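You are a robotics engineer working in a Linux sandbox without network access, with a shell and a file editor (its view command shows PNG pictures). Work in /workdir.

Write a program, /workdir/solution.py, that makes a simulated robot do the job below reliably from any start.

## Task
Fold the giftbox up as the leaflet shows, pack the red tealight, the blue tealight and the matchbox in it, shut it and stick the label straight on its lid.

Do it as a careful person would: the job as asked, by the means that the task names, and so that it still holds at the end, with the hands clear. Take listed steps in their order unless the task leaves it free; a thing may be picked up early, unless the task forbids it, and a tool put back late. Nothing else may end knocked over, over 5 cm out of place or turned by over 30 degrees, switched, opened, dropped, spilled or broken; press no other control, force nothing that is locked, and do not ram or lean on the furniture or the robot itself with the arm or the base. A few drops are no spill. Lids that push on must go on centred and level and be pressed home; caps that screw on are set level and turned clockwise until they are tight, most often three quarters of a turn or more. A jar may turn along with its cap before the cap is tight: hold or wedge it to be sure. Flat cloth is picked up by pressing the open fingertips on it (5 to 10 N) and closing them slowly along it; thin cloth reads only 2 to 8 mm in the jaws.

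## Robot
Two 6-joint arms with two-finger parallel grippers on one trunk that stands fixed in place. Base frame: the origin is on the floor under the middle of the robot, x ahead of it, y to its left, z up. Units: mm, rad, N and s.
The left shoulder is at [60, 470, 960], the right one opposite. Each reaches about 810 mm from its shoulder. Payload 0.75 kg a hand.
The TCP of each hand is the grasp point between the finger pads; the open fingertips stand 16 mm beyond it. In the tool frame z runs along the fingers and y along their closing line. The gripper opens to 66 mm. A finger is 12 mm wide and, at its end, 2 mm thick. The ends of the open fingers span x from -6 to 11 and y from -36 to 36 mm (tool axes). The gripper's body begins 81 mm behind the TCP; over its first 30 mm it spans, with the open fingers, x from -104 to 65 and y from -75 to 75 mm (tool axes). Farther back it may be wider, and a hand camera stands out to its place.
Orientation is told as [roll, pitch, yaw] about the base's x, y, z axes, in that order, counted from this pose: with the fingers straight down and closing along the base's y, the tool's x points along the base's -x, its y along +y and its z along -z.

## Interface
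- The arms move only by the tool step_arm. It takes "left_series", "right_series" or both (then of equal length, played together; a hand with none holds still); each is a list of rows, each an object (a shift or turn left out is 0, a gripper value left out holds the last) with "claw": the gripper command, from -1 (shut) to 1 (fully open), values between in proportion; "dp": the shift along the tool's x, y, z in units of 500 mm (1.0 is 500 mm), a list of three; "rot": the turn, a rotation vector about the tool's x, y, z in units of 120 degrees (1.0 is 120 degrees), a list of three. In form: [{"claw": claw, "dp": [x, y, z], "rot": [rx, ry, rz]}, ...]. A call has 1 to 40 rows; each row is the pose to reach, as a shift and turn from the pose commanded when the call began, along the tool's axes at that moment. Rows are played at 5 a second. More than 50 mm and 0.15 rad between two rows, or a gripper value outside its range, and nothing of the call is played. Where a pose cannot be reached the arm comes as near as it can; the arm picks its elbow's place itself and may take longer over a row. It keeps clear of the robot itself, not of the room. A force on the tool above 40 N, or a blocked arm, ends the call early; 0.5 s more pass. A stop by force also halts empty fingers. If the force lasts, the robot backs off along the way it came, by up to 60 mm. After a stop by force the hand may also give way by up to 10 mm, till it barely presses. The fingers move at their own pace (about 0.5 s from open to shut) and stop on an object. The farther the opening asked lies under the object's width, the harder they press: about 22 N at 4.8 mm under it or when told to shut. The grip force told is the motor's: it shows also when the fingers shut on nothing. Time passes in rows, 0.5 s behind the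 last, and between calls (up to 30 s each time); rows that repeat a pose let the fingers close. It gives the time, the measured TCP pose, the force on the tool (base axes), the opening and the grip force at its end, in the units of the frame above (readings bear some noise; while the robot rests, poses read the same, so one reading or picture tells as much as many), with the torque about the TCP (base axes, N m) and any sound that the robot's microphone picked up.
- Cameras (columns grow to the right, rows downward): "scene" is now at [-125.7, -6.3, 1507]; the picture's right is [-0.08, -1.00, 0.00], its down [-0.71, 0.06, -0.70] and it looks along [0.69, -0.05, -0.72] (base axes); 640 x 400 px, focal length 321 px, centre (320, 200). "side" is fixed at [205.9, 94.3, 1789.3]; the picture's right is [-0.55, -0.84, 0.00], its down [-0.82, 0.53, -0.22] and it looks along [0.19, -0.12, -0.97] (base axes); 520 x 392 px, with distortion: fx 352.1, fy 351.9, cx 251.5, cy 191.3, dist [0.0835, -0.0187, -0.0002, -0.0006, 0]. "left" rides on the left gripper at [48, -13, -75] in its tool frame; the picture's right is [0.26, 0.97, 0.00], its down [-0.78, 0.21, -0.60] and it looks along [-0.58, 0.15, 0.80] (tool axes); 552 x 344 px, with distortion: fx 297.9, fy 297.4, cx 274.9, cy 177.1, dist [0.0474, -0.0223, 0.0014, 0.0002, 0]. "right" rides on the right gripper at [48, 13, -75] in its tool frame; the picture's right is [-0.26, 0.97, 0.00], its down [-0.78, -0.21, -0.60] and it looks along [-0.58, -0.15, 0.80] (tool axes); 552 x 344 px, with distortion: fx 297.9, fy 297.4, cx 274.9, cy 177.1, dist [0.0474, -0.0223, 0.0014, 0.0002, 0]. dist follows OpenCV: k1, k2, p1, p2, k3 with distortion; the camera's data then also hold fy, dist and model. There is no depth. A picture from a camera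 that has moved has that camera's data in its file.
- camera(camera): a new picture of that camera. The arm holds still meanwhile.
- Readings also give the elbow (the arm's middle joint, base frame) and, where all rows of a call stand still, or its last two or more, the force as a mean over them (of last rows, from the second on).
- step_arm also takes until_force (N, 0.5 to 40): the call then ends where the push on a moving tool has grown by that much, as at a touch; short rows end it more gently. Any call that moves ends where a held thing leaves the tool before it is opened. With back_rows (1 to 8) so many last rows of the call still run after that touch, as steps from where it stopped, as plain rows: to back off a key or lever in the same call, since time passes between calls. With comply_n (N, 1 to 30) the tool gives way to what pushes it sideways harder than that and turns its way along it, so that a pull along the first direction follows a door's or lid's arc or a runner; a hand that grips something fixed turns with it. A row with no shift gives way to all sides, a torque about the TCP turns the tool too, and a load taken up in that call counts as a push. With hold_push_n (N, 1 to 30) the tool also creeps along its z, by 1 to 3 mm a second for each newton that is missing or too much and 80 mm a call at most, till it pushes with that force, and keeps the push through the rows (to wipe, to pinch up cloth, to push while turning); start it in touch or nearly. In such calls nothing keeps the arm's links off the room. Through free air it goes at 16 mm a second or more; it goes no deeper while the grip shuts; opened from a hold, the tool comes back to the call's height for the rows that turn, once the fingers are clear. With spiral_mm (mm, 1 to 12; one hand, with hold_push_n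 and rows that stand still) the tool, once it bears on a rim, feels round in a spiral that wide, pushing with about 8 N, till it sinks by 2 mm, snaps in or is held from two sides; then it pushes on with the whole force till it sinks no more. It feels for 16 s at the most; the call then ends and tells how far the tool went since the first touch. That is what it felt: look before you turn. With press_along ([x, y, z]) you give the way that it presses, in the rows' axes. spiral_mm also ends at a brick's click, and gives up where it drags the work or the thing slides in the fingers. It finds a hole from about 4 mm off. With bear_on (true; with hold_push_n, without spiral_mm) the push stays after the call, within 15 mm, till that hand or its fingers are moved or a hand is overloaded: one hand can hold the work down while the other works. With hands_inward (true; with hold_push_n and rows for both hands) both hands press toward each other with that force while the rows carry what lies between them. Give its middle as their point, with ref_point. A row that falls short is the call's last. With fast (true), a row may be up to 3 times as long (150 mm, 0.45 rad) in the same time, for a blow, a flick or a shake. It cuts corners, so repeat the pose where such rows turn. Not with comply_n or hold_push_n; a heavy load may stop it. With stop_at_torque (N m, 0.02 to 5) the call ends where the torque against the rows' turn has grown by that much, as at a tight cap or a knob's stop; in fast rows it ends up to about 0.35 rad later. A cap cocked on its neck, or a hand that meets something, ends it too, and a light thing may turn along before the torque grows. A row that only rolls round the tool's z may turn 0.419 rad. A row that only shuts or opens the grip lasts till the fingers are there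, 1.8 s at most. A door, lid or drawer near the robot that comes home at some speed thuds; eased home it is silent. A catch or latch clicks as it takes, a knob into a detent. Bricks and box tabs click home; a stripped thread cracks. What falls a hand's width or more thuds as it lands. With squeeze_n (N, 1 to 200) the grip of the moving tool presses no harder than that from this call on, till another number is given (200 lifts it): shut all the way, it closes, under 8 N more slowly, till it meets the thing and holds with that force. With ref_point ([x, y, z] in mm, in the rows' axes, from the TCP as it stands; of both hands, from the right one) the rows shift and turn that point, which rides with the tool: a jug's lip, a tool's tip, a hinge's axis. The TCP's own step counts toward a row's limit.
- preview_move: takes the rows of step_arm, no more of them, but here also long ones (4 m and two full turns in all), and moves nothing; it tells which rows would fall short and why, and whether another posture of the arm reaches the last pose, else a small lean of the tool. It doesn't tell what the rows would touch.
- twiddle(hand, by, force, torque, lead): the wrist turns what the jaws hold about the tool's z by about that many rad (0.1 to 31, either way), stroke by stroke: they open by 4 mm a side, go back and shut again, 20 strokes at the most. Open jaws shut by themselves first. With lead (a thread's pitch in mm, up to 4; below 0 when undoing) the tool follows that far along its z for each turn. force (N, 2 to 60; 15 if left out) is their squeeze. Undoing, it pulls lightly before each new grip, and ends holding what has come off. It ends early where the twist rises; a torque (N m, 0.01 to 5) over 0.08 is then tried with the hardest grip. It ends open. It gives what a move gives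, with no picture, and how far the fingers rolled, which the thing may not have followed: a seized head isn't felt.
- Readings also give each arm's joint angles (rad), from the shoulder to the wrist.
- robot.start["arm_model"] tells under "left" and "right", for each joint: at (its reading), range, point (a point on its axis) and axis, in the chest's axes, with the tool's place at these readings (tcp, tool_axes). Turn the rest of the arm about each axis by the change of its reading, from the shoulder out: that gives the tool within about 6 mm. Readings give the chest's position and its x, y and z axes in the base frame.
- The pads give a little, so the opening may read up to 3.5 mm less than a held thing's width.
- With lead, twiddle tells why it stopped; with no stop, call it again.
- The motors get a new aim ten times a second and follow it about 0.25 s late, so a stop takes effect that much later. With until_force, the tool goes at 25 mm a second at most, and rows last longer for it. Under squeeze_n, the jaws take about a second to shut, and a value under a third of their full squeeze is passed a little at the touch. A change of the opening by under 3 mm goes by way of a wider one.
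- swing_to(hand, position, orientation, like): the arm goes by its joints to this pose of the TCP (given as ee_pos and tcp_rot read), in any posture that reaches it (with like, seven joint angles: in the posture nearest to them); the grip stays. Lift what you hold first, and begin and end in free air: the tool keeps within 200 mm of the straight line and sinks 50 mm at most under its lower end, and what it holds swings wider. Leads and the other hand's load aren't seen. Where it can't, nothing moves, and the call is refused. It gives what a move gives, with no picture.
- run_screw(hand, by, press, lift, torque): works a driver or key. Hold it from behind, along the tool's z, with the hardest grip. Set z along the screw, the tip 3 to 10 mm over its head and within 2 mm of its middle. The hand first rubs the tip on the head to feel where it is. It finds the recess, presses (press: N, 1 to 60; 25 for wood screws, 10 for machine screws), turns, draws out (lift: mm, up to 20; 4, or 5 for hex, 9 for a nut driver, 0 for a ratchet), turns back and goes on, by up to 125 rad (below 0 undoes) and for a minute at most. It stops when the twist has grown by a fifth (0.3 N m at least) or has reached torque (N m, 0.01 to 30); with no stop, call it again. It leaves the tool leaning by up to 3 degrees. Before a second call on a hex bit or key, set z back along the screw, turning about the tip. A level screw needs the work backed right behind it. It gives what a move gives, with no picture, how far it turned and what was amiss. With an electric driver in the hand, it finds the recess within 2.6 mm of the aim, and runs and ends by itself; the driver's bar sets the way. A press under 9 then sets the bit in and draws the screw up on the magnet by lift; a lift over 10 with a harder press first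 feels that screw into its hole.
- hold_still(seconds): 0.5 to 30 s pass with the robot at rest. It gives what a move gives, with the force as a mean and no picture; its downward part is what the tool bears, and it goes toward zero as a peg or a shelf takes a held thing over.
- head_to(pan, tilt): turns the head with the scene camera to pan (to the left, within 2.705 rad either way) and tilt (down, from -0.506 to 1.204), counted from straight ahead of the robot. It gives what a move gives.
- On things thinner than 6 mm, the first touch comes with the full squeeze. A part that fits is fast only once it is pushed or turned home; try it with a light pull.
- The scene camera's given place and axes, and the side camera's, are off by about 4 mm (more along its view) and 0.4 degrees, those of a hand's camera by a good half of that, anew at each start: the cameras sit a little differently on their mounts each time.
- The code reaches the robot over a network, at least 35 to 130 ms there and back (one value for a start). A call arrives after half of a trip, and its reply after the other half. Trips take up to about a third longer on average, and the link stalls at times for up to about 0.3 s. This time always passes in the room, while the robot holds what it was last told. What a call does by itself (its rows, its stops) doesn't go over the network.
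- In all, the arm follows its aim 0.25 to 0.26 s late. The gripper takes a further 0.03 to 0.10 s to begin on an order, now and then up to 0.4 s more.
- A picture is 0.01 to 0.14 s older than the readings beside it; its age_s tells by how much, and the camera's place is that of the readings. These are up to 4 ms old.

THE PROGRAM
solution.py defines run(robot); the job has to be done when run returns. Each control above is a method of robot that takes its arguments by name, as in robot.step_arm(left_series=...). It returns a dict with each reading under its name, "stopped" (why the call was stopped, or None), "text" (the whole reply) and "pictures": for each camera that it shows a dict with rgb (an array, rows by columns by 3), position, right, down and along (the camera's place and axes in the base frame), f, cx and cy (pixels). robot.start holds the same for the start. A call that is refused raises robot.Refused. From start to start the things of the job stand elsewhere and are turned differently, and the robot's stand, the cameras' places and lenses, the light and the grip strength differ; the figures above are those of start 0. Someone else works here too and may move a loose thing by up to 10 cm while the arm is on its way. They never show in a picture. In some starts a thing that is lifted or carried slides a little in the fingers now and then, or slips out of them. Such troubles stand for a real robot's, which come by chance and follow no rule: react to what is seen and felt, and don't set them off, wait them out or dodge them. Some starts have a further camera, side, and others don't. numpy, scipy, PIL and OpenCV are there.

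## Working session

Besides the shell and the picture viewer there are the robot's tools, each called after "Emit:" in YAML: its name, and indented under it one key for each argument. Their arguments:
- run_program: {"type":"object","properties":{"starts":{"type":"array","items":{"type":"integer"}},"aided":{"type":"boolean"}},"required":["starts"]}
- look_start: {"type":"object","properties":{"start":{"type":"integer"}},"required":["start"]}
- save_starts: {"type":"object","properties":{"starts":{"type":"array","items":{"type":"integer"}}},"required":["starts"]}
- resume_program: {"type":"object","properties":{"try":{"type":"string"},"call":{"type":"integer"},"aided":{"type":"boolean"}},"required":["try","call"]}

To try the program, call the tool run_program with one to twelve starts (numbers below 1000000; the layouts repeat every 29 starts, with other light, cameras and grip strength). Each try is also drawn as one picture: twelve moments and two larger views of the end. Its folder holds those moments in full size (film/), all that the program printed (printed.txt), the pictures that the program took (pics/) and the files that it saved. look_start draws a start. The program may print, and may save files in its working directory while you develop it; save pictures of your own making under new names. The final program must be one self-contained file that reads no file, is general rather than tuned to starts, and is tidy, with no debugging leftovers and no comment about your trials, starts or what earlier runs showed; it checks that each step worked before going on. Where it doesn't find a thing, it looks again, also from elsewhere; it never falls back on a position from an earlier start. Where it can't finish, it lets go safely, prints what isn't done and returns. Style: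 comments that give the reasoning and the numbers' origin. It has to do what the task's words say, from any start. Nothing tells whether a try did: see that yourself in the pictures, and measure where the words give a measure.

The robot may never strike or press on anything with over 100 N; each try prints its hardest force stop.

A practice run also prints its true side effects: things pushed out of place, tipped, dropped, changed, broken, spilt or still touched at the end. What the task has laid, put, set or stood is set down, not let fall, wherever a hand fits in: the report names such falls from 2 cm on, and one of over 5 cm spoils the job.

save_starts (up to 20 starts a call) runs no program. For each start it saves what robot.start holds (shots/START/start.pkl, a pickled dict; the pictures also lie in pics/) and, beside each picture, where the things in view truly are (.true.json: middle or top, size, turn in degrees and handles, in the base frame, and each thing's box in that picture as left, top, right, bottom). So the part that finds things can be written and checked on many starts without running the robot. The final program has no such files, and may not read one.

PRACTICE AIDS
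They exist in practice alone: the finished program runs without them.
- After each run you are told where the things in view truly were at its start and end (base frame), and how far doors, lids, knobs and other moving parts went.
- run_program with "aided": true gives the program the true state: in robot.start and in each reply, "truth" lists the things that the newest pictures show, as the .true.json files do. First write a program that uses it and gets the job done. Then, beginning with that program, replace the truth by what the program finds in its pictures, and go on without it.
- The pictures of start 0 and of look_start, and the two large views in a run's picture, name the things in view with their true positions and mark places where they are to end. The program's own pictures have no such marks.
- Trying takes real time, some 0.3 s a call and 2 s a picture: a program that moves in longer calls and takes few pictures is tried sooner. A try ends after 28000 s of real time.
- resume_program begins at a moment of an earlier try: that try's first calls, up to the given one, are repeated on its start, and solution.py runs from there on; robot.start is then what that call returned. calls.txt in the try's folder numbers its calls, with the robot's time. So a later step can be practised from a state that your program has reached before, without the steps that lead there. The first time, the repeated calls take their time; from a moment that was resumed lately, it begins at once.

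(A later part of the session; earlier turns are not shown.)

```bash
cd /workdir/dev; cat p6_sight.py p8_hands.py
```

```text
# ---------------------------------------------------------------- seeing

MAT = 748.0                              # height of the green board's top over the floor


def camera_pose(picture):
    axes = Rotation.from_matrix(np.array([picture["right"], picture["down"], picture["along"]]).T)
    return frame(axes.as_matrix(), picture["position"])


def sample(image, uv, border=0):
    """An image's values at the pixel positions uv (rows by columns by 2)."""
    return cv2.remap(image, uv.astype(np.float32), None, cv2.INTER_LINEAR, borderValue=border)


class View:
    """One picture, sorted by colour. `place()` gives the camera's pose by the present calibration.

    log(R B / G^2) hardly changes with light or colour cast: it is 0.35 on the pink card, -0.6 on
    the green mat, 1.3 on the red tealight and 0 on all that is white, grey or black.
    """

    def __init__(self, picture, place):
        self.place = place
        self.lens = np.array([picture["f"], picture.get("fy", picture["f"])])
        self.centre = np.array([picture["cx"], picture["cy"]])
        self.dist = np.array(picture.get("dist", np.zeros(5)), float)
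        self.rgb = cv2.GaussianBlur(picture["rgb"].astype(np.float32), (0, 0), 0.7)
        red, green, blue = np.log(self.rgb + 3).transpose(2, 0, 1)
        self.magenta, self.warmth = red + blue - 2 * green, red - blue
        least = np.interp(self.rgb[..., 0], [235, 250], [0.17, 0.06])                   # overexposed card pales
        self.card = (self.magenta > least) & (self.magenta < 0.8) & (self.rgb[..., 0] > 80)
        self.blind = (self.rgb.max(2) < 95) & (self.magenta > -0.25) & ~self.card       # robot, feeder
        self.mat = self.magenta < -0.3
        # What each pixel says for (1) or against the box showing there; the box has white flowers, but no green.
        self.says = np.where(self.card, 1, np.where(self.mat, -1, -0.3 * ~self.blind)).astype(np.float32)
        self.slope = np.dstack([cv2.Sobel(self.rgb[..., 0], cv2.CV_32F, 1 - k, k) / 8 for k in (0, 1)])

    def pixels(self, points):
        """Where points, given in the camera's axes, show in the picture."""
        x, y = np.moveaxis(np.clip(points[..., :2] / np.maximum(points[..., 2:], 1), -1.6, 1.6), -1, 0)
        k1, k2, p1, p2, k3 = self.dist
        r = np.minimum(x * x + y * y, 1.6)                  # the lens model holds within the picture only
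        gain = 1 + r * (k1 + r * (k2 + r * k3))
        return np.stack([x * gain + 2 * p1 * x * y + p2 * (r + 2 * x * x),
                         y * gain + 2 * p2 * x * y + p1 * (r + 2 * y * y)], -1) * self.lens + self.centre

    def project(self, points):
        return self.pixels(apply(inverse(self.place()), points))

    def rays(self, uv):
        flat = cv2.undistortPoints(((uv - self.centre) / self.lens).reshape(-1, 1, 2), np.eye(3), self.dist)
        return np.c_[flat[:, 0], np.ones(len(flat))]

    def hide(self, solid):
        """Disregard what a convex solid (corners in the camera's axes) covers."""
        points = np.vstack([np.linspace(a, b, 8) for a in solid for b in solid])
        uv = self.pixels(points[points[:, 2] > 8])
        mask = cv2.fillConvexPoly(np.zeros(self.card.shape, np.uint8), cv2.convexHull(uv.astype(np.int32)), 1)
        mask = (cv2.dilate(mask, np.ones((13, 13), np.uint8)) > 0) & (self.rgb.max(2) < 125)
        self.blind |= mask
        self.card &= ~mask
        self.says[mask] = 0

    def find_edges(self, uv, normal, reach, fits):
        """From each point, the way along its normal to the nearest edge that `fits` (nan if none).

        `fits` is given a function that samples an image so many pixels beyond the candidates.
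        """
        steps = np.arange(-reach - 1, reach + 2)
        line = uv[:, None] + steps[:, None] * normal[:, None]
        slope = sample(self.slope, line)
        across = np.abs((slope * normal[:, None]).sum(2))
        good = (across > 0.8 * np.linalg.norm(slope, axis=2)) & (across > 1.5 + 0.012 * sample(self.rgb, line)[..., 0])
        good &= fits(lambda image, by, border=0: sample(image.astype(np.float32), line + by * normal[:, None], border))
        before, peak, after = across[:, :-2], across[:, 1:-1], across[:, 2:]
        good = good[:, 1:-1] & (peak > before) & (peak >= after)
        good &= peak > 0.4 * ndimage.maximum_filter1d(peak * good, 9, axis=1)
        exact = steps[1:-1] + 0.5 * (before - after) / np.minimum(before - 2 * peak + after, -1e-6)
        best = np.where(good, np.abs(exact), np.inf).argmin(1)
        rows = np.arange(len(uv))
        return np.where(good[rows, best], exact[rows, best], np.nan)

    def sight_planes(self, uv, normal):
        """Normals of the planes through the camera and the edges that run through uv."""
        planes = np.cross(self.rays(uv), self.rays(uv + normal @ [[0, 1], [-1, 0]]))
        return planes * self.lens[0] / np.linalg.norm(planes[:, :2], axis=1)[:, None]


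def rim_samples():
    """Points 4 mm apart on all panels' rims: the panel's number, the point, the way outward."""
    rows = []
    for number, (_, _, _, outline) in enumerate(PANELS.values()):
        corners = np.array(outline, float)
        for a, b in zip(corners, np.roll(corners, -1, 0)):
            count = int(np.linalg.norm(b - a) / 4)
            outward = unit([b[1] - a[1], a[0] - b[0]]) if count else np.zeros(2)
            outward *= np.sign(outward @ (a - corners.mean(0)))
            rows += [(number, *(a + (b - a) * (k + 0.5) / count), *outward) for k in range(count)]
    rows = np.array(rows)
    x, y = np.abs(rows[:, 1]), rows[:, 2]
    rows = rows[~((x < 13) & (y < -90)) & ~((x > 210) & (np.abs(y) < 13))]       # the thumb notch, the tabs
    flat = np.zeros(len(rows))
    return rows[:, 0].astype(int), np.c_[rows[:, 1:3], flat], np.c_[rows[:, 3:5], flat]


NAMES = list(PANELS)
RIM_PANEL, RIM_POINT, RIM_OUTWARD = rim_samples()
COARSE_OUTLINES = [np.insert(along_outline(panel[3], 25), 2, CARD / 2, 1) for panel in PANELS.values()]
PANEL_SIDES = [ConvexHull(panel[3]).equations for panel in PANELS.values()]


class Box:
    """The giftbox as last seen: `place` (x, y, yaw) on the mat and the angles of its creases."""

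    def __init__(self, place):
        self.place = np.array(place, float)
        self.folds = np.zeros(len(NAMES))

    def __getitem__(self, name):
        return self.folds[NAMES.index(name)]

    def __setitem__(self, name, angle):
        self.folds[NAMES.index(name)] = angle

    @property
    def angles(self):
        return dict(zip(NAMES, self.folds))

    @property
    def frame(self):
        return frame(rz(self.place[2]), [*self.place[:2], MAT])

    def poses(self):
        return np.array(list(panel_poses(self.angles, self.frame).values()))

    def edges(self, view):
        """Rim points that the view can show: panel, point, pixel, normal, and if card lies behind."""
        poses = inverse(view.place()) @ self.poses()
        R, origin = poses[RIM_PANEL, :3, :3], poses[RIM_PANEL, :3, 3]
        point, outward = np.einsum("nij,nj->ni", R, RIM_POINT) + origin, np.einsum("nij,nj->ni", R, RIM_OUTWARD)
        along = np.cross(R[:, :, 2], outward)
        aside = np.cross(along, point)
        aside *= (np.sign((aside * outward).sum(1) + 1e-9) / np.linalg.norm(aside, axis=1))[:, None]
        # Of the card's two faces, the one whose rim shows farther out makes the edge.
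        upper = CARD * ((aside * R[:, :, 2]).sum(1) > 0)[:, None]
        point = point + upper * R[:, :, 2]
        uv = view.pixels(point)
        normal = (view.pixels(point + along) - uv) @ [[0, 1], [-1, 0]]
        length = np.linalg.norm(normal, axis=1)
        normal *= (np.sign(((view.pixels(point + aside) - uv) * normal).sum(1)) / np.maximum(length, 1e-9))[:, None]
        beyond = point + 2.5 * aside
        first = np.full(len(point), np.inf)                 # depth of the first card on the ray just beyond the rim
        for pose, sides in zip(poses, PANEL_SIDES):
            eye, ray = -pose[:3, 3] @ pose[:3, :3], beyond @ pose[:3, :3]
            share = (CARD / 2 - eye[2]) / np.where(np.abs(ray[:, 2]) < 1e-6, 1e-6, ray[:, 2])
            hit = ((eye[:2] + share[:, None] * ray[:, :2]) @ sides[:, :2].T + sides[:, 2]).max(1) < 0.5
            flush = np.abs(eye[2] + point @ pose[:3, 2] - CARD / 2) < 4      # the card runs on: no edge shows
            first = np.where(hit & (share > 0), np.minimum(first, share * point[:, 2] * ~flush), first)
        keep = (point[:, 2] > 30) & (first > point[:, 2] + 9) & (length * point[:, 2] > 0.25 * view.lens[0])
        keep &= (uv > 5).all(1) & (uv < np.array(view.card.shape[::-1]) - 6).all(1)
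        return RIM_PANEL[keep], (RIM_POINT + upper * [0, 0, 1])[keep], uv[keep], normal[keep], np.isfinite(first[keep])

    def cover(self, view):
        """The card-coloured area (mm2) within the box's outline in a picture, less the area that is not."""
        poses, mask = inverse(view.place()) @ self.poses(), np.zeros(view.card.shape, np.uint8)
        for pose, outline in zip(poses, COARSE_OUTLINES):
            points = apply(pose, outline)
            if (points[:, 2] > 20).sum() > 2:
                cv2.fillPoly(mask, [np.rint(8 * view.pixels(points[points[:, 2] > 20])).astype(np.int32)], 1, shift=3)
        return cv2.sumElems(view.says * mask)[0] * (np.linalg.norm(poses[0, :3, 3]) / view.lens[0]) ** 2

    def match(self, view, reach):
        """Pair the rim points with edges in the picture."""
        panel, point, uv, normal, backed = self.edges(view)
        if not len(uv):
            return Match(view, panel, point, point, np.zeros(0), np.zeros(0), np.zeros(0, bool))

        def fits(at):
            return ((at(view.card, -2.5) > 0.6) & (at(view.blind, 3, 1) < 0.3)
                    & ((at(view.card, 2.5) > 0.5) == backed[:, None]))

        way = view.find_edges(uv, normal, reach, fits)
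        hidden = sample(view.blind.astype(np.float32), uv[:, None] + np.array([[-3], [3]]) * normal[:, None]).max(1) > 0.3
        # Card against card shows only by shading, and by either face's rim: it counts for less.
        weight = np.where(backed, 0.3, 1.0)
        planes = view.sight_planes(uv + np.nan_to_num(way)[:, None] * normal, normal)
        return Match(view, panel, point, planes, weight * np.isfinite(way), weight * ~hidden, backed)


class Match:
    """Model points and the planes of sight that they should lie in."""

    def __init__(self, view, panel, point, planes, weight, expected, backed):
        self.view, self.panel, self.point, self.planes = view, panel, point, planes
        self.weight, self.expected, self.backed = weight, expected, backed

    def misses(self, poses):
        """In pixels."""
        poses = (inverse(self.view.place()) @ poses)[self.panel]
        seen = np.einsum("nij,nj->ni", poses[:, :3, :3], self.point) + poses[:, :3, 3]
        return (seen * self.planes).sum(1) / seen[:, 2]


def fit(model, views, unknowns, reaches=(20, 12, 6, 4, 3)):
    """Adjust unknowns until the model's edges lie on the pictures' edges.

    An unknown is (array, expected value, spread); the array is changed in place, except where
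    the spread is 0. Returns the last matches.
    """
    free = [(array, k, mean[k], spread[k]) for array, mean, spread in unknowns for k in np.flatnonzero(spread)]
    for reach in reaches:
        matches = [model.match(view, reach) for view in views]
        # Neighbouring points share their errors, so ten of them count as one of 1 px.
        weight = np.concatenate([match.weight for match in matches]) / 10

        def misses():
            poses = model.poses()
            return np.concatenate([match.misses(poses) for match in matches])

        miss, slopes = misses(), []
        for array, k, _, spread in free:
            array[k] += 0.01 * spread
            slopes.append((misses() - miss) / 0.01)
            array[k] -= 0.01 * spread
        slopes = np.array(slopes)
        off, step = np.array([(array[k] - mean) / spread for array, k, mean, spread in free]), np.zeros(len(free))
        for scale in np.array([1, 0.5, 0.3, 0.3]) * reach:
            weighted = slopes * weight / (1 + ((miss + step @ slopes) / scale) ** 2)
            step = -np.linalg.solve(weighted @ slopes.T + np.eye(len(free)), weighted @ miss + off)
        for (array, k, _, spread), change in zip(free, step):
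            array[k] += change * spread
    return matches


def agreement(model, matches, within=1.5):
    """The share of the edges that should show which do show where the model has them."""
    poses = model.poses()
    found = sum((match.weight * (np.abs(match.misses(poses)) < within)).sum() for match in matches)
    return found / max(sum(match.expected.sum() for match in matches), 10)


def merit(box, views):
    """How well the pictures bear the model out, in rim points; 100 mm2 of area count as one."""
    poses, total = box.poses(), 0
    for view in views:
        match = box.match(view, 3)
        total += match.weight @ np.maximum(0, 1 - (match.misses(poses) / 2.5) ** 2) - 0.5 * match.expected.sum()
        total += box.cover(view) / 100
    return total


def crease_states():
    """Groups of creases, each with the states from which a search for its angles sets out."""
    groups = {(name,): np.arange(low, high, step)[:, None] for name, low, high, step in (
        ("back", 0, 130, 10), ("front", 0, 130, 14), ("lid", -5, 100, 10), ("tuck", 0, 120, 16))}
    for s in (-1, 1):
        groups.update({((name, s),): np.arange(-40, 125, 16)[:, None] for name in ("front ear", "back ear", "wing")})
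        groups[("outer", s), ("top", s), ("inner", s)] = np.array([
            (0, 0, 0), (5, 12, 5), (3, 30, 8), (10, 55, 20), (25, 30, 10), (42, 32, 8), (55, 40, 15), (52, 55, 42),
            (70, 65, 45), (85, 75, 70), (90, 90, 90)])
    return groups


CREASE_STATES = crease_states()


def locate(box, views, doubtful=()):
    """Bring the model up to date from pictures. Returns the agreement.

    Creases that are `doubtful`, or whose panels do not show where they should, are sought over
    their whole range; another state is believed only if it is clearly better than the expected one.
    """
    def refine(names, reaches):
        spread = np.array([12.0 if name in names else 4.0 * (name != "floor") for name in NAMES])
        return fit(box, views, [(box.place, box.place.copy(), np.array([6, 6, 2.5 * DEG])),
                                (box.folds, box.folds.copy(), spread)], reaches)

    expected = box.place.copy(), box.folds.copy()
    matches = refine(doubtful, (12, 7, 4, 3))
    if agreement(box, matches) < 0.6:
        first = merit(box, views), box.place.copy(), box.folds.copy()
        box.place[:], box.folds[:] = expected
        slide(box, views[0])
        refine(doubtful, (25, 12, 7, 4, 3))
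        if merit(box, views) < first[0]:
            _, box.place[:], box.folds[:] = first
    for names, states in CREASE_STATES.items():
        numbers, poses = [NAMES.index(name) for name in names], box.poses()
        shown, due = 0, 0
        for view in views:
            match = box.match(view, 3)
            own = np.isin(match.panel, numbers)
            shown, due = shown + match.weight @ (own & (np.abs(match.misses(poses)) < 2)), due + match.expected @ own
        if not set(names) & set(doubtful) and shown > 0.5 * due - 3:
            continue
        best = merit(box, views) + 8, box.folds.copy()
        for state in states:
            box.folds[numbers] = state
            fit(box, views, [(box.folds, box.folds.copy(), 8.0 * np.isin(range(len(NAMES)), numbers))], (9, 4))
            best = max(best, (merit(box, views), box.folds.copy()), key=lambda choice: choice[0])
        box.folds[:] = best[1]
    return agreement(box, refine((), (5, 3)))


def slide(box, view):
    """Seek a box that has been moved: slide and turn its shape over the card-coloured part of a picture."""
    points = np.vstack([apply(pose, PANEL_POINTS[name]) for name, pose in panel_poses(box.angles).items()])
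    points = points[np.unique(np.floor(points / 22), axis=0, return_index=True)[1]]
    shifts = np.stack(np.meshgrid(*[np.arange(-120, 121, 6)] * 2, [0]), -1).reshape(-1, 1, 3)
    says, best = cv2.GaussianBlur(view.says, (0, 0), 1.5), (-np.inf, None)
    for by in np.arange(-30, 31, 5) * DEG:
        scores = sample(says, view.project(apply(box.frame @ frame(rz(by)), points) + shifts)).mean(1)
        if scores.max() > best[0]:
            best = scores.max(), box.place + [*shifts[scores.argmax(), 0, :2], by]
    box.place[:] = best[1]


def from_above(view, image, height, x, y, border=0):
    """An image laid on the level plane at `height`: rows follow the base's x, columns its y."""
    grid = np.stack(np.meshgrid(x, y, [height], indexing="ij"), -1)[:, :, 0]
    return sample(image.astype(np.float32), view.project(grid), border)


def find_blank(view):
    """The flat blank, by sliding its shape over the card-coloured part of the table, or None."""
    cell = 4.0
    x, y = np.arange(0, 900, cell), np.arange(-600, 600, cell)
    seen = from_above(view, np.where(view.card, 1, np.where(view.blind, 0, -1)), MAT + CARD, x, y)
    best = (0, None)
    for yaw in np.arange(-180, 180, 4) * DEG:
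        shape = np.zeros((141, 141), np.float32)
        for _, _, _, outline in PANELS.values():
            cv2.fillConvexPoly(shape, np.rint(np.array(outline) @ rz(yaw)[1::-1, :2].T / cell + 70).astype(np.int32), 1)
        scores = cv2.matchTemplate(seen, 2 * shape - cv2.dilate(shape, np.ones((9, 9))), cv2.TM_CCORR) / shape.sum()
        row, column = np.unravel_index(scores.argmax(), scores.shape)
        if scores.max() > best[0]:
            best = (scores.max(), (x[row + 70], y[column + 70], yaw))
    if best[0] < 0.6:
        return None
    box = Box(best[1])
    fit(box, [view], [(box.place, box.place.copy(), np.array([10, 10, 5 * DEG]))], (6, 4, 3, 2))
    return box


def hand_view(arm, picture):
    q = arm.q.copy()
    view = View(picture, lambda: arm.camera_at(q))
    finger = np.maximum(FINGER.corners, [-99, -99, -55]) + [0, arm.opening / 2, 0]
    for side in (1, -1):
        view.hide(apply(inverse(arm.mount), finger * [1, side, 1]))
    return view


def camera_mount(hand, reply):
    """The hand camera's pose in tool axes, as the robot tells it."""
    axes = Rotation.from_euler("xyz", reply[hand + "_tcp_rot"]).as_matrix() @ DOWN
    return frame(axes.T @ camera_pose(reply["pictures"][hand])[:3, :3], [47.8, 12.8 * MIRROR[hand], -74.4])


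# ---------------------------------------------------------------- moving about and looking

class Unfinished(Exception):
    """The job cannot go on."""


def side_hand(side):
    return RIGHT if side > 0 else LEFT


def mirrored(lean, side):
    """Leans are written for the right hand on the box's right side."""
    return np.array([side * lean[0], lean[1], side * lean[2]], float)


AHEAD = rz(-90 * DEG)                    # box axes when its front faces the robot
AT_REST = (330, 360, MAT + 190), (15, 0, 20)        # fingertips (x, outward, z) and lean of an idle hand

# Fingertips (from the middle of the blank) and leans for calibrating: from high up to low down,
# with the turns of the wrist that the folding needs.
CALIBRATION = [((90, -30, 150), (10, 15, 0)), ((150, 0, 110), (10, 0, 85)), ((110, 50, 70), (15, 5, 170)),
               ((100, 0, 50), (35, 5, 130)), ((90, 20, 50), (38, 12, 70)), ((110, -20, 45), (35, 10, 0)),
               ((120, 0, 45), (5, -18, -45)), ((150, -70, 50), (-8, 22, 25))]


class Worker(Rig):
    """The robot, with what it knows of the room."""

    def __init__(self, robot):
        super().__init__(robot)
        self.room = Room(self.arms)
        self.head_error = np.zeros(6)
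        self.things = {}

    @property
    def box(self):
        return self.room.box

    def travel(self, hand, T, claw=None, speed=180, without=(), carrying=False):
        """Through free air to T; the jaws go to `claw` once the hand has drawn away."""
        arm = self.arms[hand]
        claw = arm.claw if claw is None else claw
        q = arm.reading_for(T)
        if (q < JOINT_MIN).any() or (q > JOINT_MAX).any() or np.linalg.norm(arm.pose_at(q) - T) > 2:
            raise Mishap("out of reach")
        opening = 33 * (max(claw, arm.claw) + 1)
        keys = self.room.route(hand, T, opening, self.room.obstacles(hand, without=without))
        if arm.adrift:
            self.move({hand: [keys[0]]})
            self.swing(hand, keys[0])
        paths = [(arm.goal, arm.claw, np.zeros(3))]
        # Thin the keys out to rows of even pace.
        dense = [blend(A, B, (k + 1) / n) for A, B in zip([arm.goal] + keys, keys)
                 for n in [rows_between(A, B, 20)] for k in range(n)]
        away = rows_between(arm.goal, keys[0], 20)
        for k, (pose, after) in enumerate(zip(dense, dense[1:] + [None])):
            if after is None or rows_between(paths[-1][0], after, speed) > 1 or k == away - 1:
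                paths.append((pose, claw if k >= away else arm.claw, np.zeros(3)))
        self.play({hand: paths[1:]}, free=True, carrying=carrying)
        if arm.adrift:
            self.swing(hand, T)

    def rest(self, hand, aside=0):
        (x, y, z), lean = AT_REST
        side = MIRROR[hand]
        self.travel(hand, frame(AHEAD, (x, -side * (y + aside), z)) @ tip_at((0, 0, 0), mirrored(lean, side)), 1)

    def eased(self, hand, T, margin):
        """T, drawn toward the shoulder until it is in easy reach and raised until it is clear."""
        obstacles = self.room.obstacles(hand)
        for _ in range(25):
            if strain(self.arms[hand], T) > 0.3:
                T = shifted(T, 12 * unit((shoulder(hand) - T[:3, 3]) * [1, 1, 0]))
            elif self.room.gap(hand, T, 66, obstacles) < margin:
                T = shifted(T, [0, 0, 10])
        return T

    def view(self, camera):
        picture = self.call("camera", camera=camera)["pictures"][camera]
        if camera in HANDS:
            return hand_view(self.arms[camera], picture)
        given = camera_pose(picture)
        return View(picture, lambda: given @ frame(turn(self.head_error[:3]), self.head_error[3:]))

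    def calibrate(self, hand):
        """Learn the arm's errors from how the flat blank shows in its camera."""
        arm, side, views = self.arms[hand], MIRROR[hand], []
        middle = frame(AHEAD, apply(self.box.frame, [0, 66, 0]))
        for n, ((x, y, z), lean) in enumerate(CALIBRATION):
            T = middle @ tip_at((side * x, y, z), mirrored(lean, side))
            self.travel(hand, self.eased(hand, T, 35 if n < 2 else 20), 1)
            views.append(self.view(hand))
            reading = arm.reading_for(arm.goal)
            matches = fit(self.box, views, [(arm.error, 0 * arm.SPREAD, arm.SPREAD)],
                          (70, 50, 35, 25, 15, 8, 4) if n < 2 else (25, 12, 6, 4))
            arm.goal = arm.pose_at(reading)
            self.note("cal", hand, n, "%.2f" % agreement(self.box, matches[-1:]))
        return agreement(self.box, matches)

    def note(self, *words):
        pass
```

```bash
cd /workdir/dev; cat p9_fold.py
```

```text
# ---------------------------------------------------------------- folding the tray

def arc(start, end, step=8):
    """Angles from after `start` up to `end`."""
    return np.linspace(start, end, int(abs(end - start) / step) + 2)[1:]


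def flap_angles(side, outer, bend, share=0.8):
    """A side flap with its outer wall at `outer`; `share` of the `bend` after it is in the top crease."""
    top = min(share * bend, 90)
    return {("outer", side): outer, ("top", side): top, ("inner", side): bend - top}


def flap_pose(side, outer, bend, share=0.8):
    return panel_poses(flap_angles(side, outer, bend, share))["inner", side]


def jaws_at(side, point, lean, skew=0, spin=0, width=0, finger=0, depth=0):
    """The pose for jaws that close across a side wall.

    The hand leans outward by `lean` and toward the front by `skew`. `point` (outward, Y, Z) is
    taken by the lower corner of the outer (1) or inner (-1) finger's pad, `depth` from its end.
    """
    R = ry(side * lean * DEG) @ rx(skew * DEG) @ orient(0, 0, side * spin)
    corner = -np.sign(R[2, 0]) * min(4.7, abs(skew))
    on_pad = TIP + [corner, finger * np.sign(side * R[0, 1]) * width / 2, -depth]
    return frame(R, np.multiply(point, [side, 1, 1]) - R @ on_pad)


def flap_end(side, outer, bend, share=0.8):
    """How far out and how high the end of a side flap is."""
    x, _, z = apply(flap_pose(side, outer, bend, share), [side * 215, 0, 0])
    return side * x, z


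def flap_grip(side, outer, bend, skew, y, spin=0, out=0):
    """The pose that pinches a flap's inner wall in its middle, or lies `out` mm short of that."""
    P = flap_pose(side, outer, bend)
    R = ry(side * (90 - outer - bend) * DEG) @ rx(skew * DEG) @ orient(0, 0, spin)
    return frame(R, apply(P, [side * 192, y, CARD / 2]) - R @ [4.5, 0, 12 + out])


def rolled(angle, y, T, lift=0):
    """T turned about the crease that runs along X at y, and lifted off the table a little."""
    pivot, R = np.array([0, y, CARD / 2]), rx(angle * DEG)
    return frame(R, pivot + R @ ([0, 0, lift] - pivot)) @ T


class Stroke:
    """A finger that pushes a panel round a crease.

    `spot` is where it touches, on the flat blank, and `leans` tells the hand's lean at some angles;
    a lean may be followed by how far the finger has slid from the spot by then, inward and toward
    the front. The leans are those that keep the hand farthest from the box, the table and the
    joints' limits.
    """

    def __init__(self, side, crease, panel, spot, leans, opening=0, finger=0, face=-1):
        self.side, self.hand = side, side_hand(side)
        self.crease, self.panel, self.spot, self.leans = crease, panel, (side * spot[0], spot[1]), leans
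        self.opening, self.finger, self.face = opening, side * finger, face

    def key(self, box, angle, off=0, push=0):
        P = panel_poses({**box.angles, self.crease: angle})[self.panel]
        *lean, inward, forward = np.r_[lean_at(self.leans, angle), 0, 0][:5]
        spot = (self.spot[0] - self.side * inward, self.spot[1] - forward)
        T = touch(P, self.panel, spot, mirrored(lean, self.side), self.opening, self.finger, self.face)
        return shifted(T, self.face * off * P[:3, 2]), self.opening, -self.face * push * P[:3, 2]


FRONT_STROKE = Stroke(-1, "front", "front", (35, -84),
                      {22: (13, -22, 93), 50: (17, -15, 93), 75: (20, -12, 92), 100: (20, -10, 92)}, 34, 1)
BACK_STROKE = Stroke(-1, "back", "tuck", (88, 195), {
    21: (58, -6, 88, 0, 0), 42: (60, -6, 78, 4, 0), 60: (58, 10, 70, 11, 0), 90: (35, 15, 65, 16, 0),
    120: (15, 5, 65, 16, 0), 136: (15, 5, 65, 16, 10), 146: (15, 5, 65, 16, 88)})
LEAN_BACK = Stroke(-1, "back", "tuck", (70, 205), {0: (15, 5, 30)}, face=1)
EAR_LEANS = {"back ear": {15: (38, 14, 0), 35: (40, 2, 0), 52: (42, -9, 0), 70: (36, -10, 0), 90: (15, -12, -5),
                          110: (5, -22, -20), 145: (7, -31, -29)},
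             "front ear": {30: (5, 0, 170), 55: (15, 0, 170), 80: (5, -10, 150), 105: (15, -10, 170),
                           130: (5, -10, 185), 150: (5, 0, 170)}}
WING_LEANS = {0: (8, -5, 180), 20: (5, -20, 180), 40: (5, -28, 180), 60: (5, -42, 180), 80: (5, -56, 180),
              100: (5, -68, 180)}


class Folder(Worker):
    """Folds the blank into a tray.

    A crease springs back to about 0.6 of the angle that it was held at, once it has had some
    15 s to set, so whatever is to stand upright by itself is first bent to about 145 degrees.
    """

    def do(self, hand, keys, speed=60, **options):
        """Move through keys in box axes: (pose, opening) or (pose, opening, push)."""
        B = self.box.frame
        return self.move({hand: [(B @ key[0], claw_for(key[1]), B[:3, :3] @ key[2] if key[2:] else None)
                                 for key in keys]}, speed, **options)

    def here(self, hand):
        """The pose that a hand was last sent to, in box axes."""
        return inverse(self.box.frame) @ self.arms[hand].goal

    def approach(self, hand, T, opening, coming_from):
        """To T (box axes), with the last bit from the given offset, and exactly."""
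        self.travel(hand, self.box.frame @ shifted(T, coming_from), claw_for(opening))
        self.do(hand, [(T, opening)], 120, free=True)
        self.settle(hand)

    def withdraw(self, hand, *ways, opening=None, speed=100):
        T, opening = self.here(hand), 33 * (self.arms[hand].claw + 1) if opening is None else opening
        self.do(hand, [(T, opening)] + [(shifted(T, way), opening) for way in ways], speed)

    def wait(self, seconds):
        self.call("hold_still", seconds=seconds)

    def pin(self, hand, spot, lean, force=25, height=CARD):
        """Hold the card down with the shut fingertips; 25 N keep it from sliding under a stroke."""
        T = tip_at((*spot, height + 2), mirrored(lean, MIRROR[hand]))
        self.approach(hand, shifted(T, [0, 0, 6]), 0, [0, 0, 12])
        self.do(hand, [(T, 0), (T, 0, [0, 0, -force])], 30)

    def unpin(self, hand):
        self.withdraw(hand, [0, 0, 18], speed=60)

    def sweep(self, stroke, start, end, speed=90, push=0):
        self.do(stroke.hand, [stroke.key(self.box, angle, push=push) for angle in arc(start, end, 5)], speed)
        self.box[stroke.crease] = end

    def set_folds(self, angles):
        for name, angle in angles.items():
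            self.box[name] = angle

    def pinch(self, hand, T):
        """Slide the jaws along the card that lies between them to T, and shut them."""
        self.do(hand, [(self.here(hand), 14)] * 3 + [(T, 14)], 100)
        self.settle(hand, 1.5, 2)
        self.do(hand, [(T, 0)] * 3)

    def crease_flap(self, side, y=0, skew=0):
        """Bend a flat side flap up at the crease on top of its outer wall.

        A finger that presses against the flap's end carries it up by friction, and the flap stays
        high enough for the 2 mm fingertip to get under it. Then that finger bends the inner wall
        up while the other holds the outer wall down, so that the right crease breaks.
        """
        hand, inward = side_hand(side), np.array([-side, 0, 0])

        def key(x, z, lean, press=0, down=0):
            return jaws_at(side, (x, y, z), lean, width=66, finger=1), 66, press * inward - [0, 0, down]

        self.approach(hand, key(220, 10, 12)[0], 66, [0, 0, 30])
        self.do(hand, [key(220, 1, 12), key(220, 1, 12, 0, 4), key(213, 1, 12, 2, 4), key(213, 1, 12, 6, 3),
                       key(213, 1, 12, 6, 3), key(213, 7, 12, 6), key(213, 7, 12), key(222, 7, 12)], 20)
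        self.do(hand, [key(222, 7, 30), key(221, 1, 30), key(220, 1, 30, 0, 3)])
        self.do(hand, [key(208, 1, 30, 2, 3)], 20)
        self.note("under")
        keys = []
        for outer, bend, depth, width in ((7, 6, 8, 56), (13, 11, 8, 46), (18, 18, 10, 38)):
            x, z = flap_end(side, outer, bend, 0.5)
            keys.append((jaws_at(side, (x, y, z), 30, width=width, finger=1, depth=depth), width))
        self.do(hand, keys, 40)
        self.note("lifted")
        self.do(hand, [(jaws_at(side, (x, y, z), lean, share * skew, width=width, finger=1), width)
                       for x, z, lean, width, share in ((190, 22, 30, 32, 0), (178, 4, 30, 29, 0),
                                                        (174, 2.5, 15, 24, 0.3), (171, 2.5, 0, 20, 1))], 50)
        self.set_folds(flap_angles(side, 0, 80))
        self.note("creased")

    def take_handle(self):
        """The left flap, bent up and pinched, is the handle by which the blank is moved and tilted."""
        self.pin(RIGHT, (20, 0), (25, 0, 0))
        self.crease_flap(-1)
        self.pinch(LEFT, flap_grip(-1, 0, 85, -15, 15))
        self.note("handle")
        self.unpin(RIGHT)

    def drag(self, place):
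        grip = self.here(LEFT)
        self.box.place[:] = place
        self.do(LEFT, [(grip, 0)], 50)
        self.note("dragged")

    def break_wall_creases(self):
        """No finger gets under the long walls. So each is held down while the rest is tilted up round it."""
        grip = self.here(LEFT)

        def tilt(start, end, y, lift=0):
            self.do(LEFT, [(rolled(angle, y, grip, lift), 0) for angle in arc(start, end)], 80)

        self.pin(RIGHT, (50, -75), (5, -10, 0))
        tilt(0, 52, -46, 2)
        self.wait(8)
        self.note("front tilt")
        tilt(52, 28, -46)
        self.unpin(RIGHT)
        tilt(28, 0, -46)
        self.box["front"] = 26
        self.look()
        self.pin(RIGHT, (85, 78), (37, 10, 10))
        grip = flap_grip(-1, 0, 85, 42, -15)
        self.pinch(LEFT, grip)
        tilt(0, -62, 46, 2)
        self.wait(15)
        self.note("back tilt")
        tilt(-62, -36, 46)
        self.withdraw(RIGHT, [8, 0, 15], [90, 0, 90])
        tilt(-36, 0, 46)
        self.box["back"] = 34
        self.look()
        self.pin(RIGHT, (42, 18), (20, 0, -40))
        self.do(LEFT, [(self.here(LEFT), 66)] * 3)
        self.withdraw(LEFT, [-10, 0, 0], [-10, 0, 50])
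        self.set_folds(flap_angles(-1, 0, 50))
        self.look()

    def raise_front(self):
        stroke, start = FRONT_STROKE, self.box["front"] - 2
        self.approach(LEFT, shifted(stroke.key(self.box, start)[0], [0, -6, 0]), stroke.opening, [0, 0, 25])
        self.sweep(stroke, start - 1, start, 30)
        self.sweep(stroke, start, 160, 70, push=2.3)
        self.wait(25)
        self.note("front held")
        self.sweep(stroke, 160, 78)
        self.withdraw(LEFT, [0, 0, 40])
        self.box["front"] = 92
        self.look()

    def raise_back(self):
        """The lid is the lever. It will swing over the floor, so the blank is held by its right flap.

        Left alone, the blank would tip over onto its lid: one hand always holds it down.
        """
        self.pin(LEFT, (-90, 5), (20, 0, 0), 15)
        self.unpin(RIGHT)
        self.pin(RIGHT, (190, 0), (20, 0, 60), 28)
        self.unpin(LEFT)
        self.look()
        stroke, start = BACK_STROKE, max(21, self.box["back"] - 6)
        self.approach(LEFT, stroke.key(self.box, start)[0], 0, [-70, 0, 0])
        self.note("under")
        self.sweep(stroke, start, 157)
        self.wait(25)
        self.note("back held")
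        self.sweep(stroke, 157, 78)
        self.withdraw(LEFT, [-10, 15, 30])
        self.box["back"] = 91
        self.unpin(RIGHT)
        self.look()

    def lean_back(self):
        """A creased wall stays where it is put within some 14 degrees. Leant back, it leaves room for the hands."""
        stroke = LEAN_BACK
        self.approach(stroke.hand, stroke.key(self.box, 100)[0], 0, [0, -5, 35])
        self.sweep(stroke, 100, 71, 80)
        self.sweep(stroke, 71, 88, 80)
        self.withdraw(stroke.hand, [0, -10, 35])
        self.box["back"] = 79

    def hold_floor(self, side):
        """The hand that is not working on this side holds the floor down from the other end."""
        self.rest(side_hand(side))
        self.pin(side_hand(-side), (-side * 72, 8), (0, -20, 180))
        self.look()

    def fold_ear(self, name, side):
        stroke = Stroke(side, (name, side), (name, side), (147, 69 if name == "back ear" else -69), EAR_LEANS[name])
        start = min(self.box[name, side], 60) - 8
        self.approach(stroke.hand, stroke.key(self.box, start, off=8)[0], 0, [side * 25, 0, 15])
        self.sweep(stroke, start, 145, 80)
        self.wait(10)
        self.note("ear held")
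        self.sweep(stroke, 145, 65)
        self.withdraw(stroke.hand, [side * 15, 0, 50])
        self.box[name, side] = 86
        self.look()

    def right_walls(self, side):
        """Folding the ears pushes the long walls outward; a short push sets them upright again."""
        for stroke, way in ((Stroke(side, "front", "front", (85, -84), {0: (0, -15, 30)}), [0, -5, 40]),
                            (Stroke(side, "back", ("wing", side), (136, 150), {0: (45, -5, 30)}), [side * 40, 0, 10])):
            self.approach(stroke.hand, stroke.key(self.box, 70)[0], 0, way)
            self.sweep(stroke, 70, 96, 60)
            self.sweep(stroke, 96, 76, 60)
            self.withdraw(stroke.hand, way)
            self.box[stroke.crease] = 89
        self.look()

    def crease_right_flap(self):
        self.crease_flap(1, -24, 17)
        self.wait(10)
        self.withdraw(RIGHT, [10, -8, 30], [20, -15, 60])
        self.set_folds(flap_angles(1, 0, 40))
        self.look()

    def raise_outer(self, side):
        """Push the creased inner wall upright, pinch it, and with it break the outer wall's crease."""
        hand, bend = side_hand(side), self.box["top", side] + self.box["inner", side]

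        def pad(outer, bend, width):
            # The pad is too grippy to slide on the flap's end, so it follows the end's arc.
            x, z = flap_end(side, outer, bend)
            return jaws_at(side, (x, -20, z), 3, 10, 180, width, 1, 10), width

        def grip(outer, bend, opening=0, out=0):
            return flap_grip(side, outer, bend, 10, -20, 180, out), opening

        self.approach(hand, shifted(pad(self.box["outer", side], bend, 40)[0], [side * 8, 0, 0]), 40, [0, 0, 25])
        self.do(hand, [pad(self.box["outer", side], bend, 40)] + [pad(3, angle, 24) for angle in arc(bend, 82)], 50)
        self.note("upright")
        self.pinch(hand, grip(3, 85)[0])
        self.note("pinched")
        self.do(hand, [grip(20, 70), grip(40, 55), grip(58, 44), grip(72, 34)])
        self.wait(6)
        self.note("raised")
        self.do(hand, [grip(58, 40), grip(45, 43)] + [grip(45, 43, 24)] * 3 + [grip(45, 43, 24, 40)])
        self.set_folds(flap_angles(side, 42, 40))
        self.look()

    def lock_side(self, side):
        """Roll the inner wall over the ears and squeeze it against the outer wall until its tab locks.

        The inner finger does the pushing, first with its back, then with its end, last with its
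        pad, while the outer finger keeps the outer wall upright.
        """
        hand, self.heard = side_hand(side), ""
        outer, bend = self.box["outer", side], self.box["top", side] + self.box["inner", side]

        def key(outer, bend, reach, lean, width=None, off=0):
            x, _, z = apply(flap_pose(side, outer, bend, 0.9), [side * (168 + reach), 0, -off])
            width = width or (117.5 - side * x) / np.cos(lean * DEG)
            return jaws_at(side, (side * x, -10, z), lean, 13 - 0.25 * lean, 180 - lean, width, -1), width

        self.approach(hand, key(outer, bend, 34, 20, 56, 14)[0], 56, [side * 12, 0, 12])
        self.do(hand, [key(outer + (80 - outer) * min(1, 1.15 * u), bend + (100 - bend) * u ** 1.5, 34, 20, 56)
                       for u in (0.3, 0.6, 0.8, 1)])
        self.note("pushed")
        self.do(hand, [key(90, 90, 28, 20)], 30)
        self.note("straddled")
        # Near the end the finger pushes level, so that the tab can ride over the floor to its slot.
        self.do(hand, [key(90, bend, reach, lean) for bend, reach, lean in (
            (105, 28, 18), (120, 28, 15), (135, 29, 12), (150, 30, 8), (158, 29, 6), (166, 27, 4), (173, 26, 2),
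            (180, 26, 0))], 25)
        self.note("down")
        T = self.here(hand)
        self.do(hand, [(T, 3.5)] * 12)
        self.note("squeezed")
        self.do(hand, [(T, 3.5, [0, 0, -force]) for force in (10, 20, 30, 30, 30, 30, 10, 0)])
        self.note("seated")
        self.do(hand, [(T, 20)] * 4)
        self.withdraw(hand, [0, -8, 45], [0, -30, 85])
        self.set_folds(flap_angles(side, 90, 180))
        self.look()

    def press_home(self, side):
        """A tab that stands in its slot without having clicked is pushed home from above."""
        hand = side_hand(side)
        T = tip_at((side * 111, -8, RIM + 2), mirrored((0, -15, 90), side))
        self.approach(hand, shifted(T, [0, 0, 6]), 0, [0, 0, 15])
        self.do(hand, [(T, 0)] + [(T, 0, [0, 0, -force]) for force in (10, 10, 20, 20, 25, 25, 10, 0)], 30)
        self.note("pressed home")
        self.withdraw(hand, [0, -8, 45], [0, -30, 85])

    def hold_rim(self, side):
        """The hand that is not working on this side holds the tray by the top of the other side wall."""
        self.rest(side_hand(side))
        self.pin(side_hand(-side), (-side * 114, -15), (40, 0, 30), 28, RIM)
        self.look()

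    def fold_tuck(self, side):
        """The lid cannot bear a push on the tuck's unbroken crease. So the tuck is first pinched and turned."""
        hand = side_hand(side)

        def grip(angle, opening=0):
            P = panel_poses({**self.box.angles, "lid": self.box["lid"] - angle / 14, "tuck": angle})["tuck"]
            R = rz(-side * 10 * DEG) @ np.array([[side, 0, 0], [0, 0, -1], [0, side, 0]])
            return P @ frame(R, [side * 80, 209, CARD / 2] - R @ TIP), opening

        start = self.box["tuck"]
        self.approach(hand, *grip(start, 30), [0, 0, 35])
        self.pinch(hand, grip(start)[0])
        self.note("pinched")
        self.do(hand, [grip(angle) for angle in arc(start, 72)], 70)
        self.note("turned")
        lean = mirrored(lean_of(grip(72)[0][:3, :3]), side)
        stroke = Stroke(side, "tuck", "tuck", (80, 209), {0: lean}, 50, -1)
        self.do(hand, [stroke.key(self.box, 66)], 20)
        self.note("opened")
        self.sweep(stroke, 66, 135, 40)
        self.wait(12)
        self.note("tuck held")
        self.sweep(stroke, 135, 62, 60)
        self.withdraw(hand, [0, -40, 15])
        self.box["tuck"] = 80
        self.look()

    def fold_wing(self, side):
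        stroke = Stroke(side, ("wing", side), ("wing", side), (138, 143), WING_LEANS)
        start = min(self.box["wing", side], 60) - 8
        self.approach(stroke.hand, stroke.key(self.box, start, off=8)[0], 0, [side * 30, 0, 15])
        self.sweep(stroke, start, 167, 80)
        self.wait(12)
        self.note("wing held")
        self.sweep(stroke, 167, 76)
        self.withdraw(stroke.hand, [side * 25, -15, 10])
        self.box["wing", side] = 95
        self.look()
```

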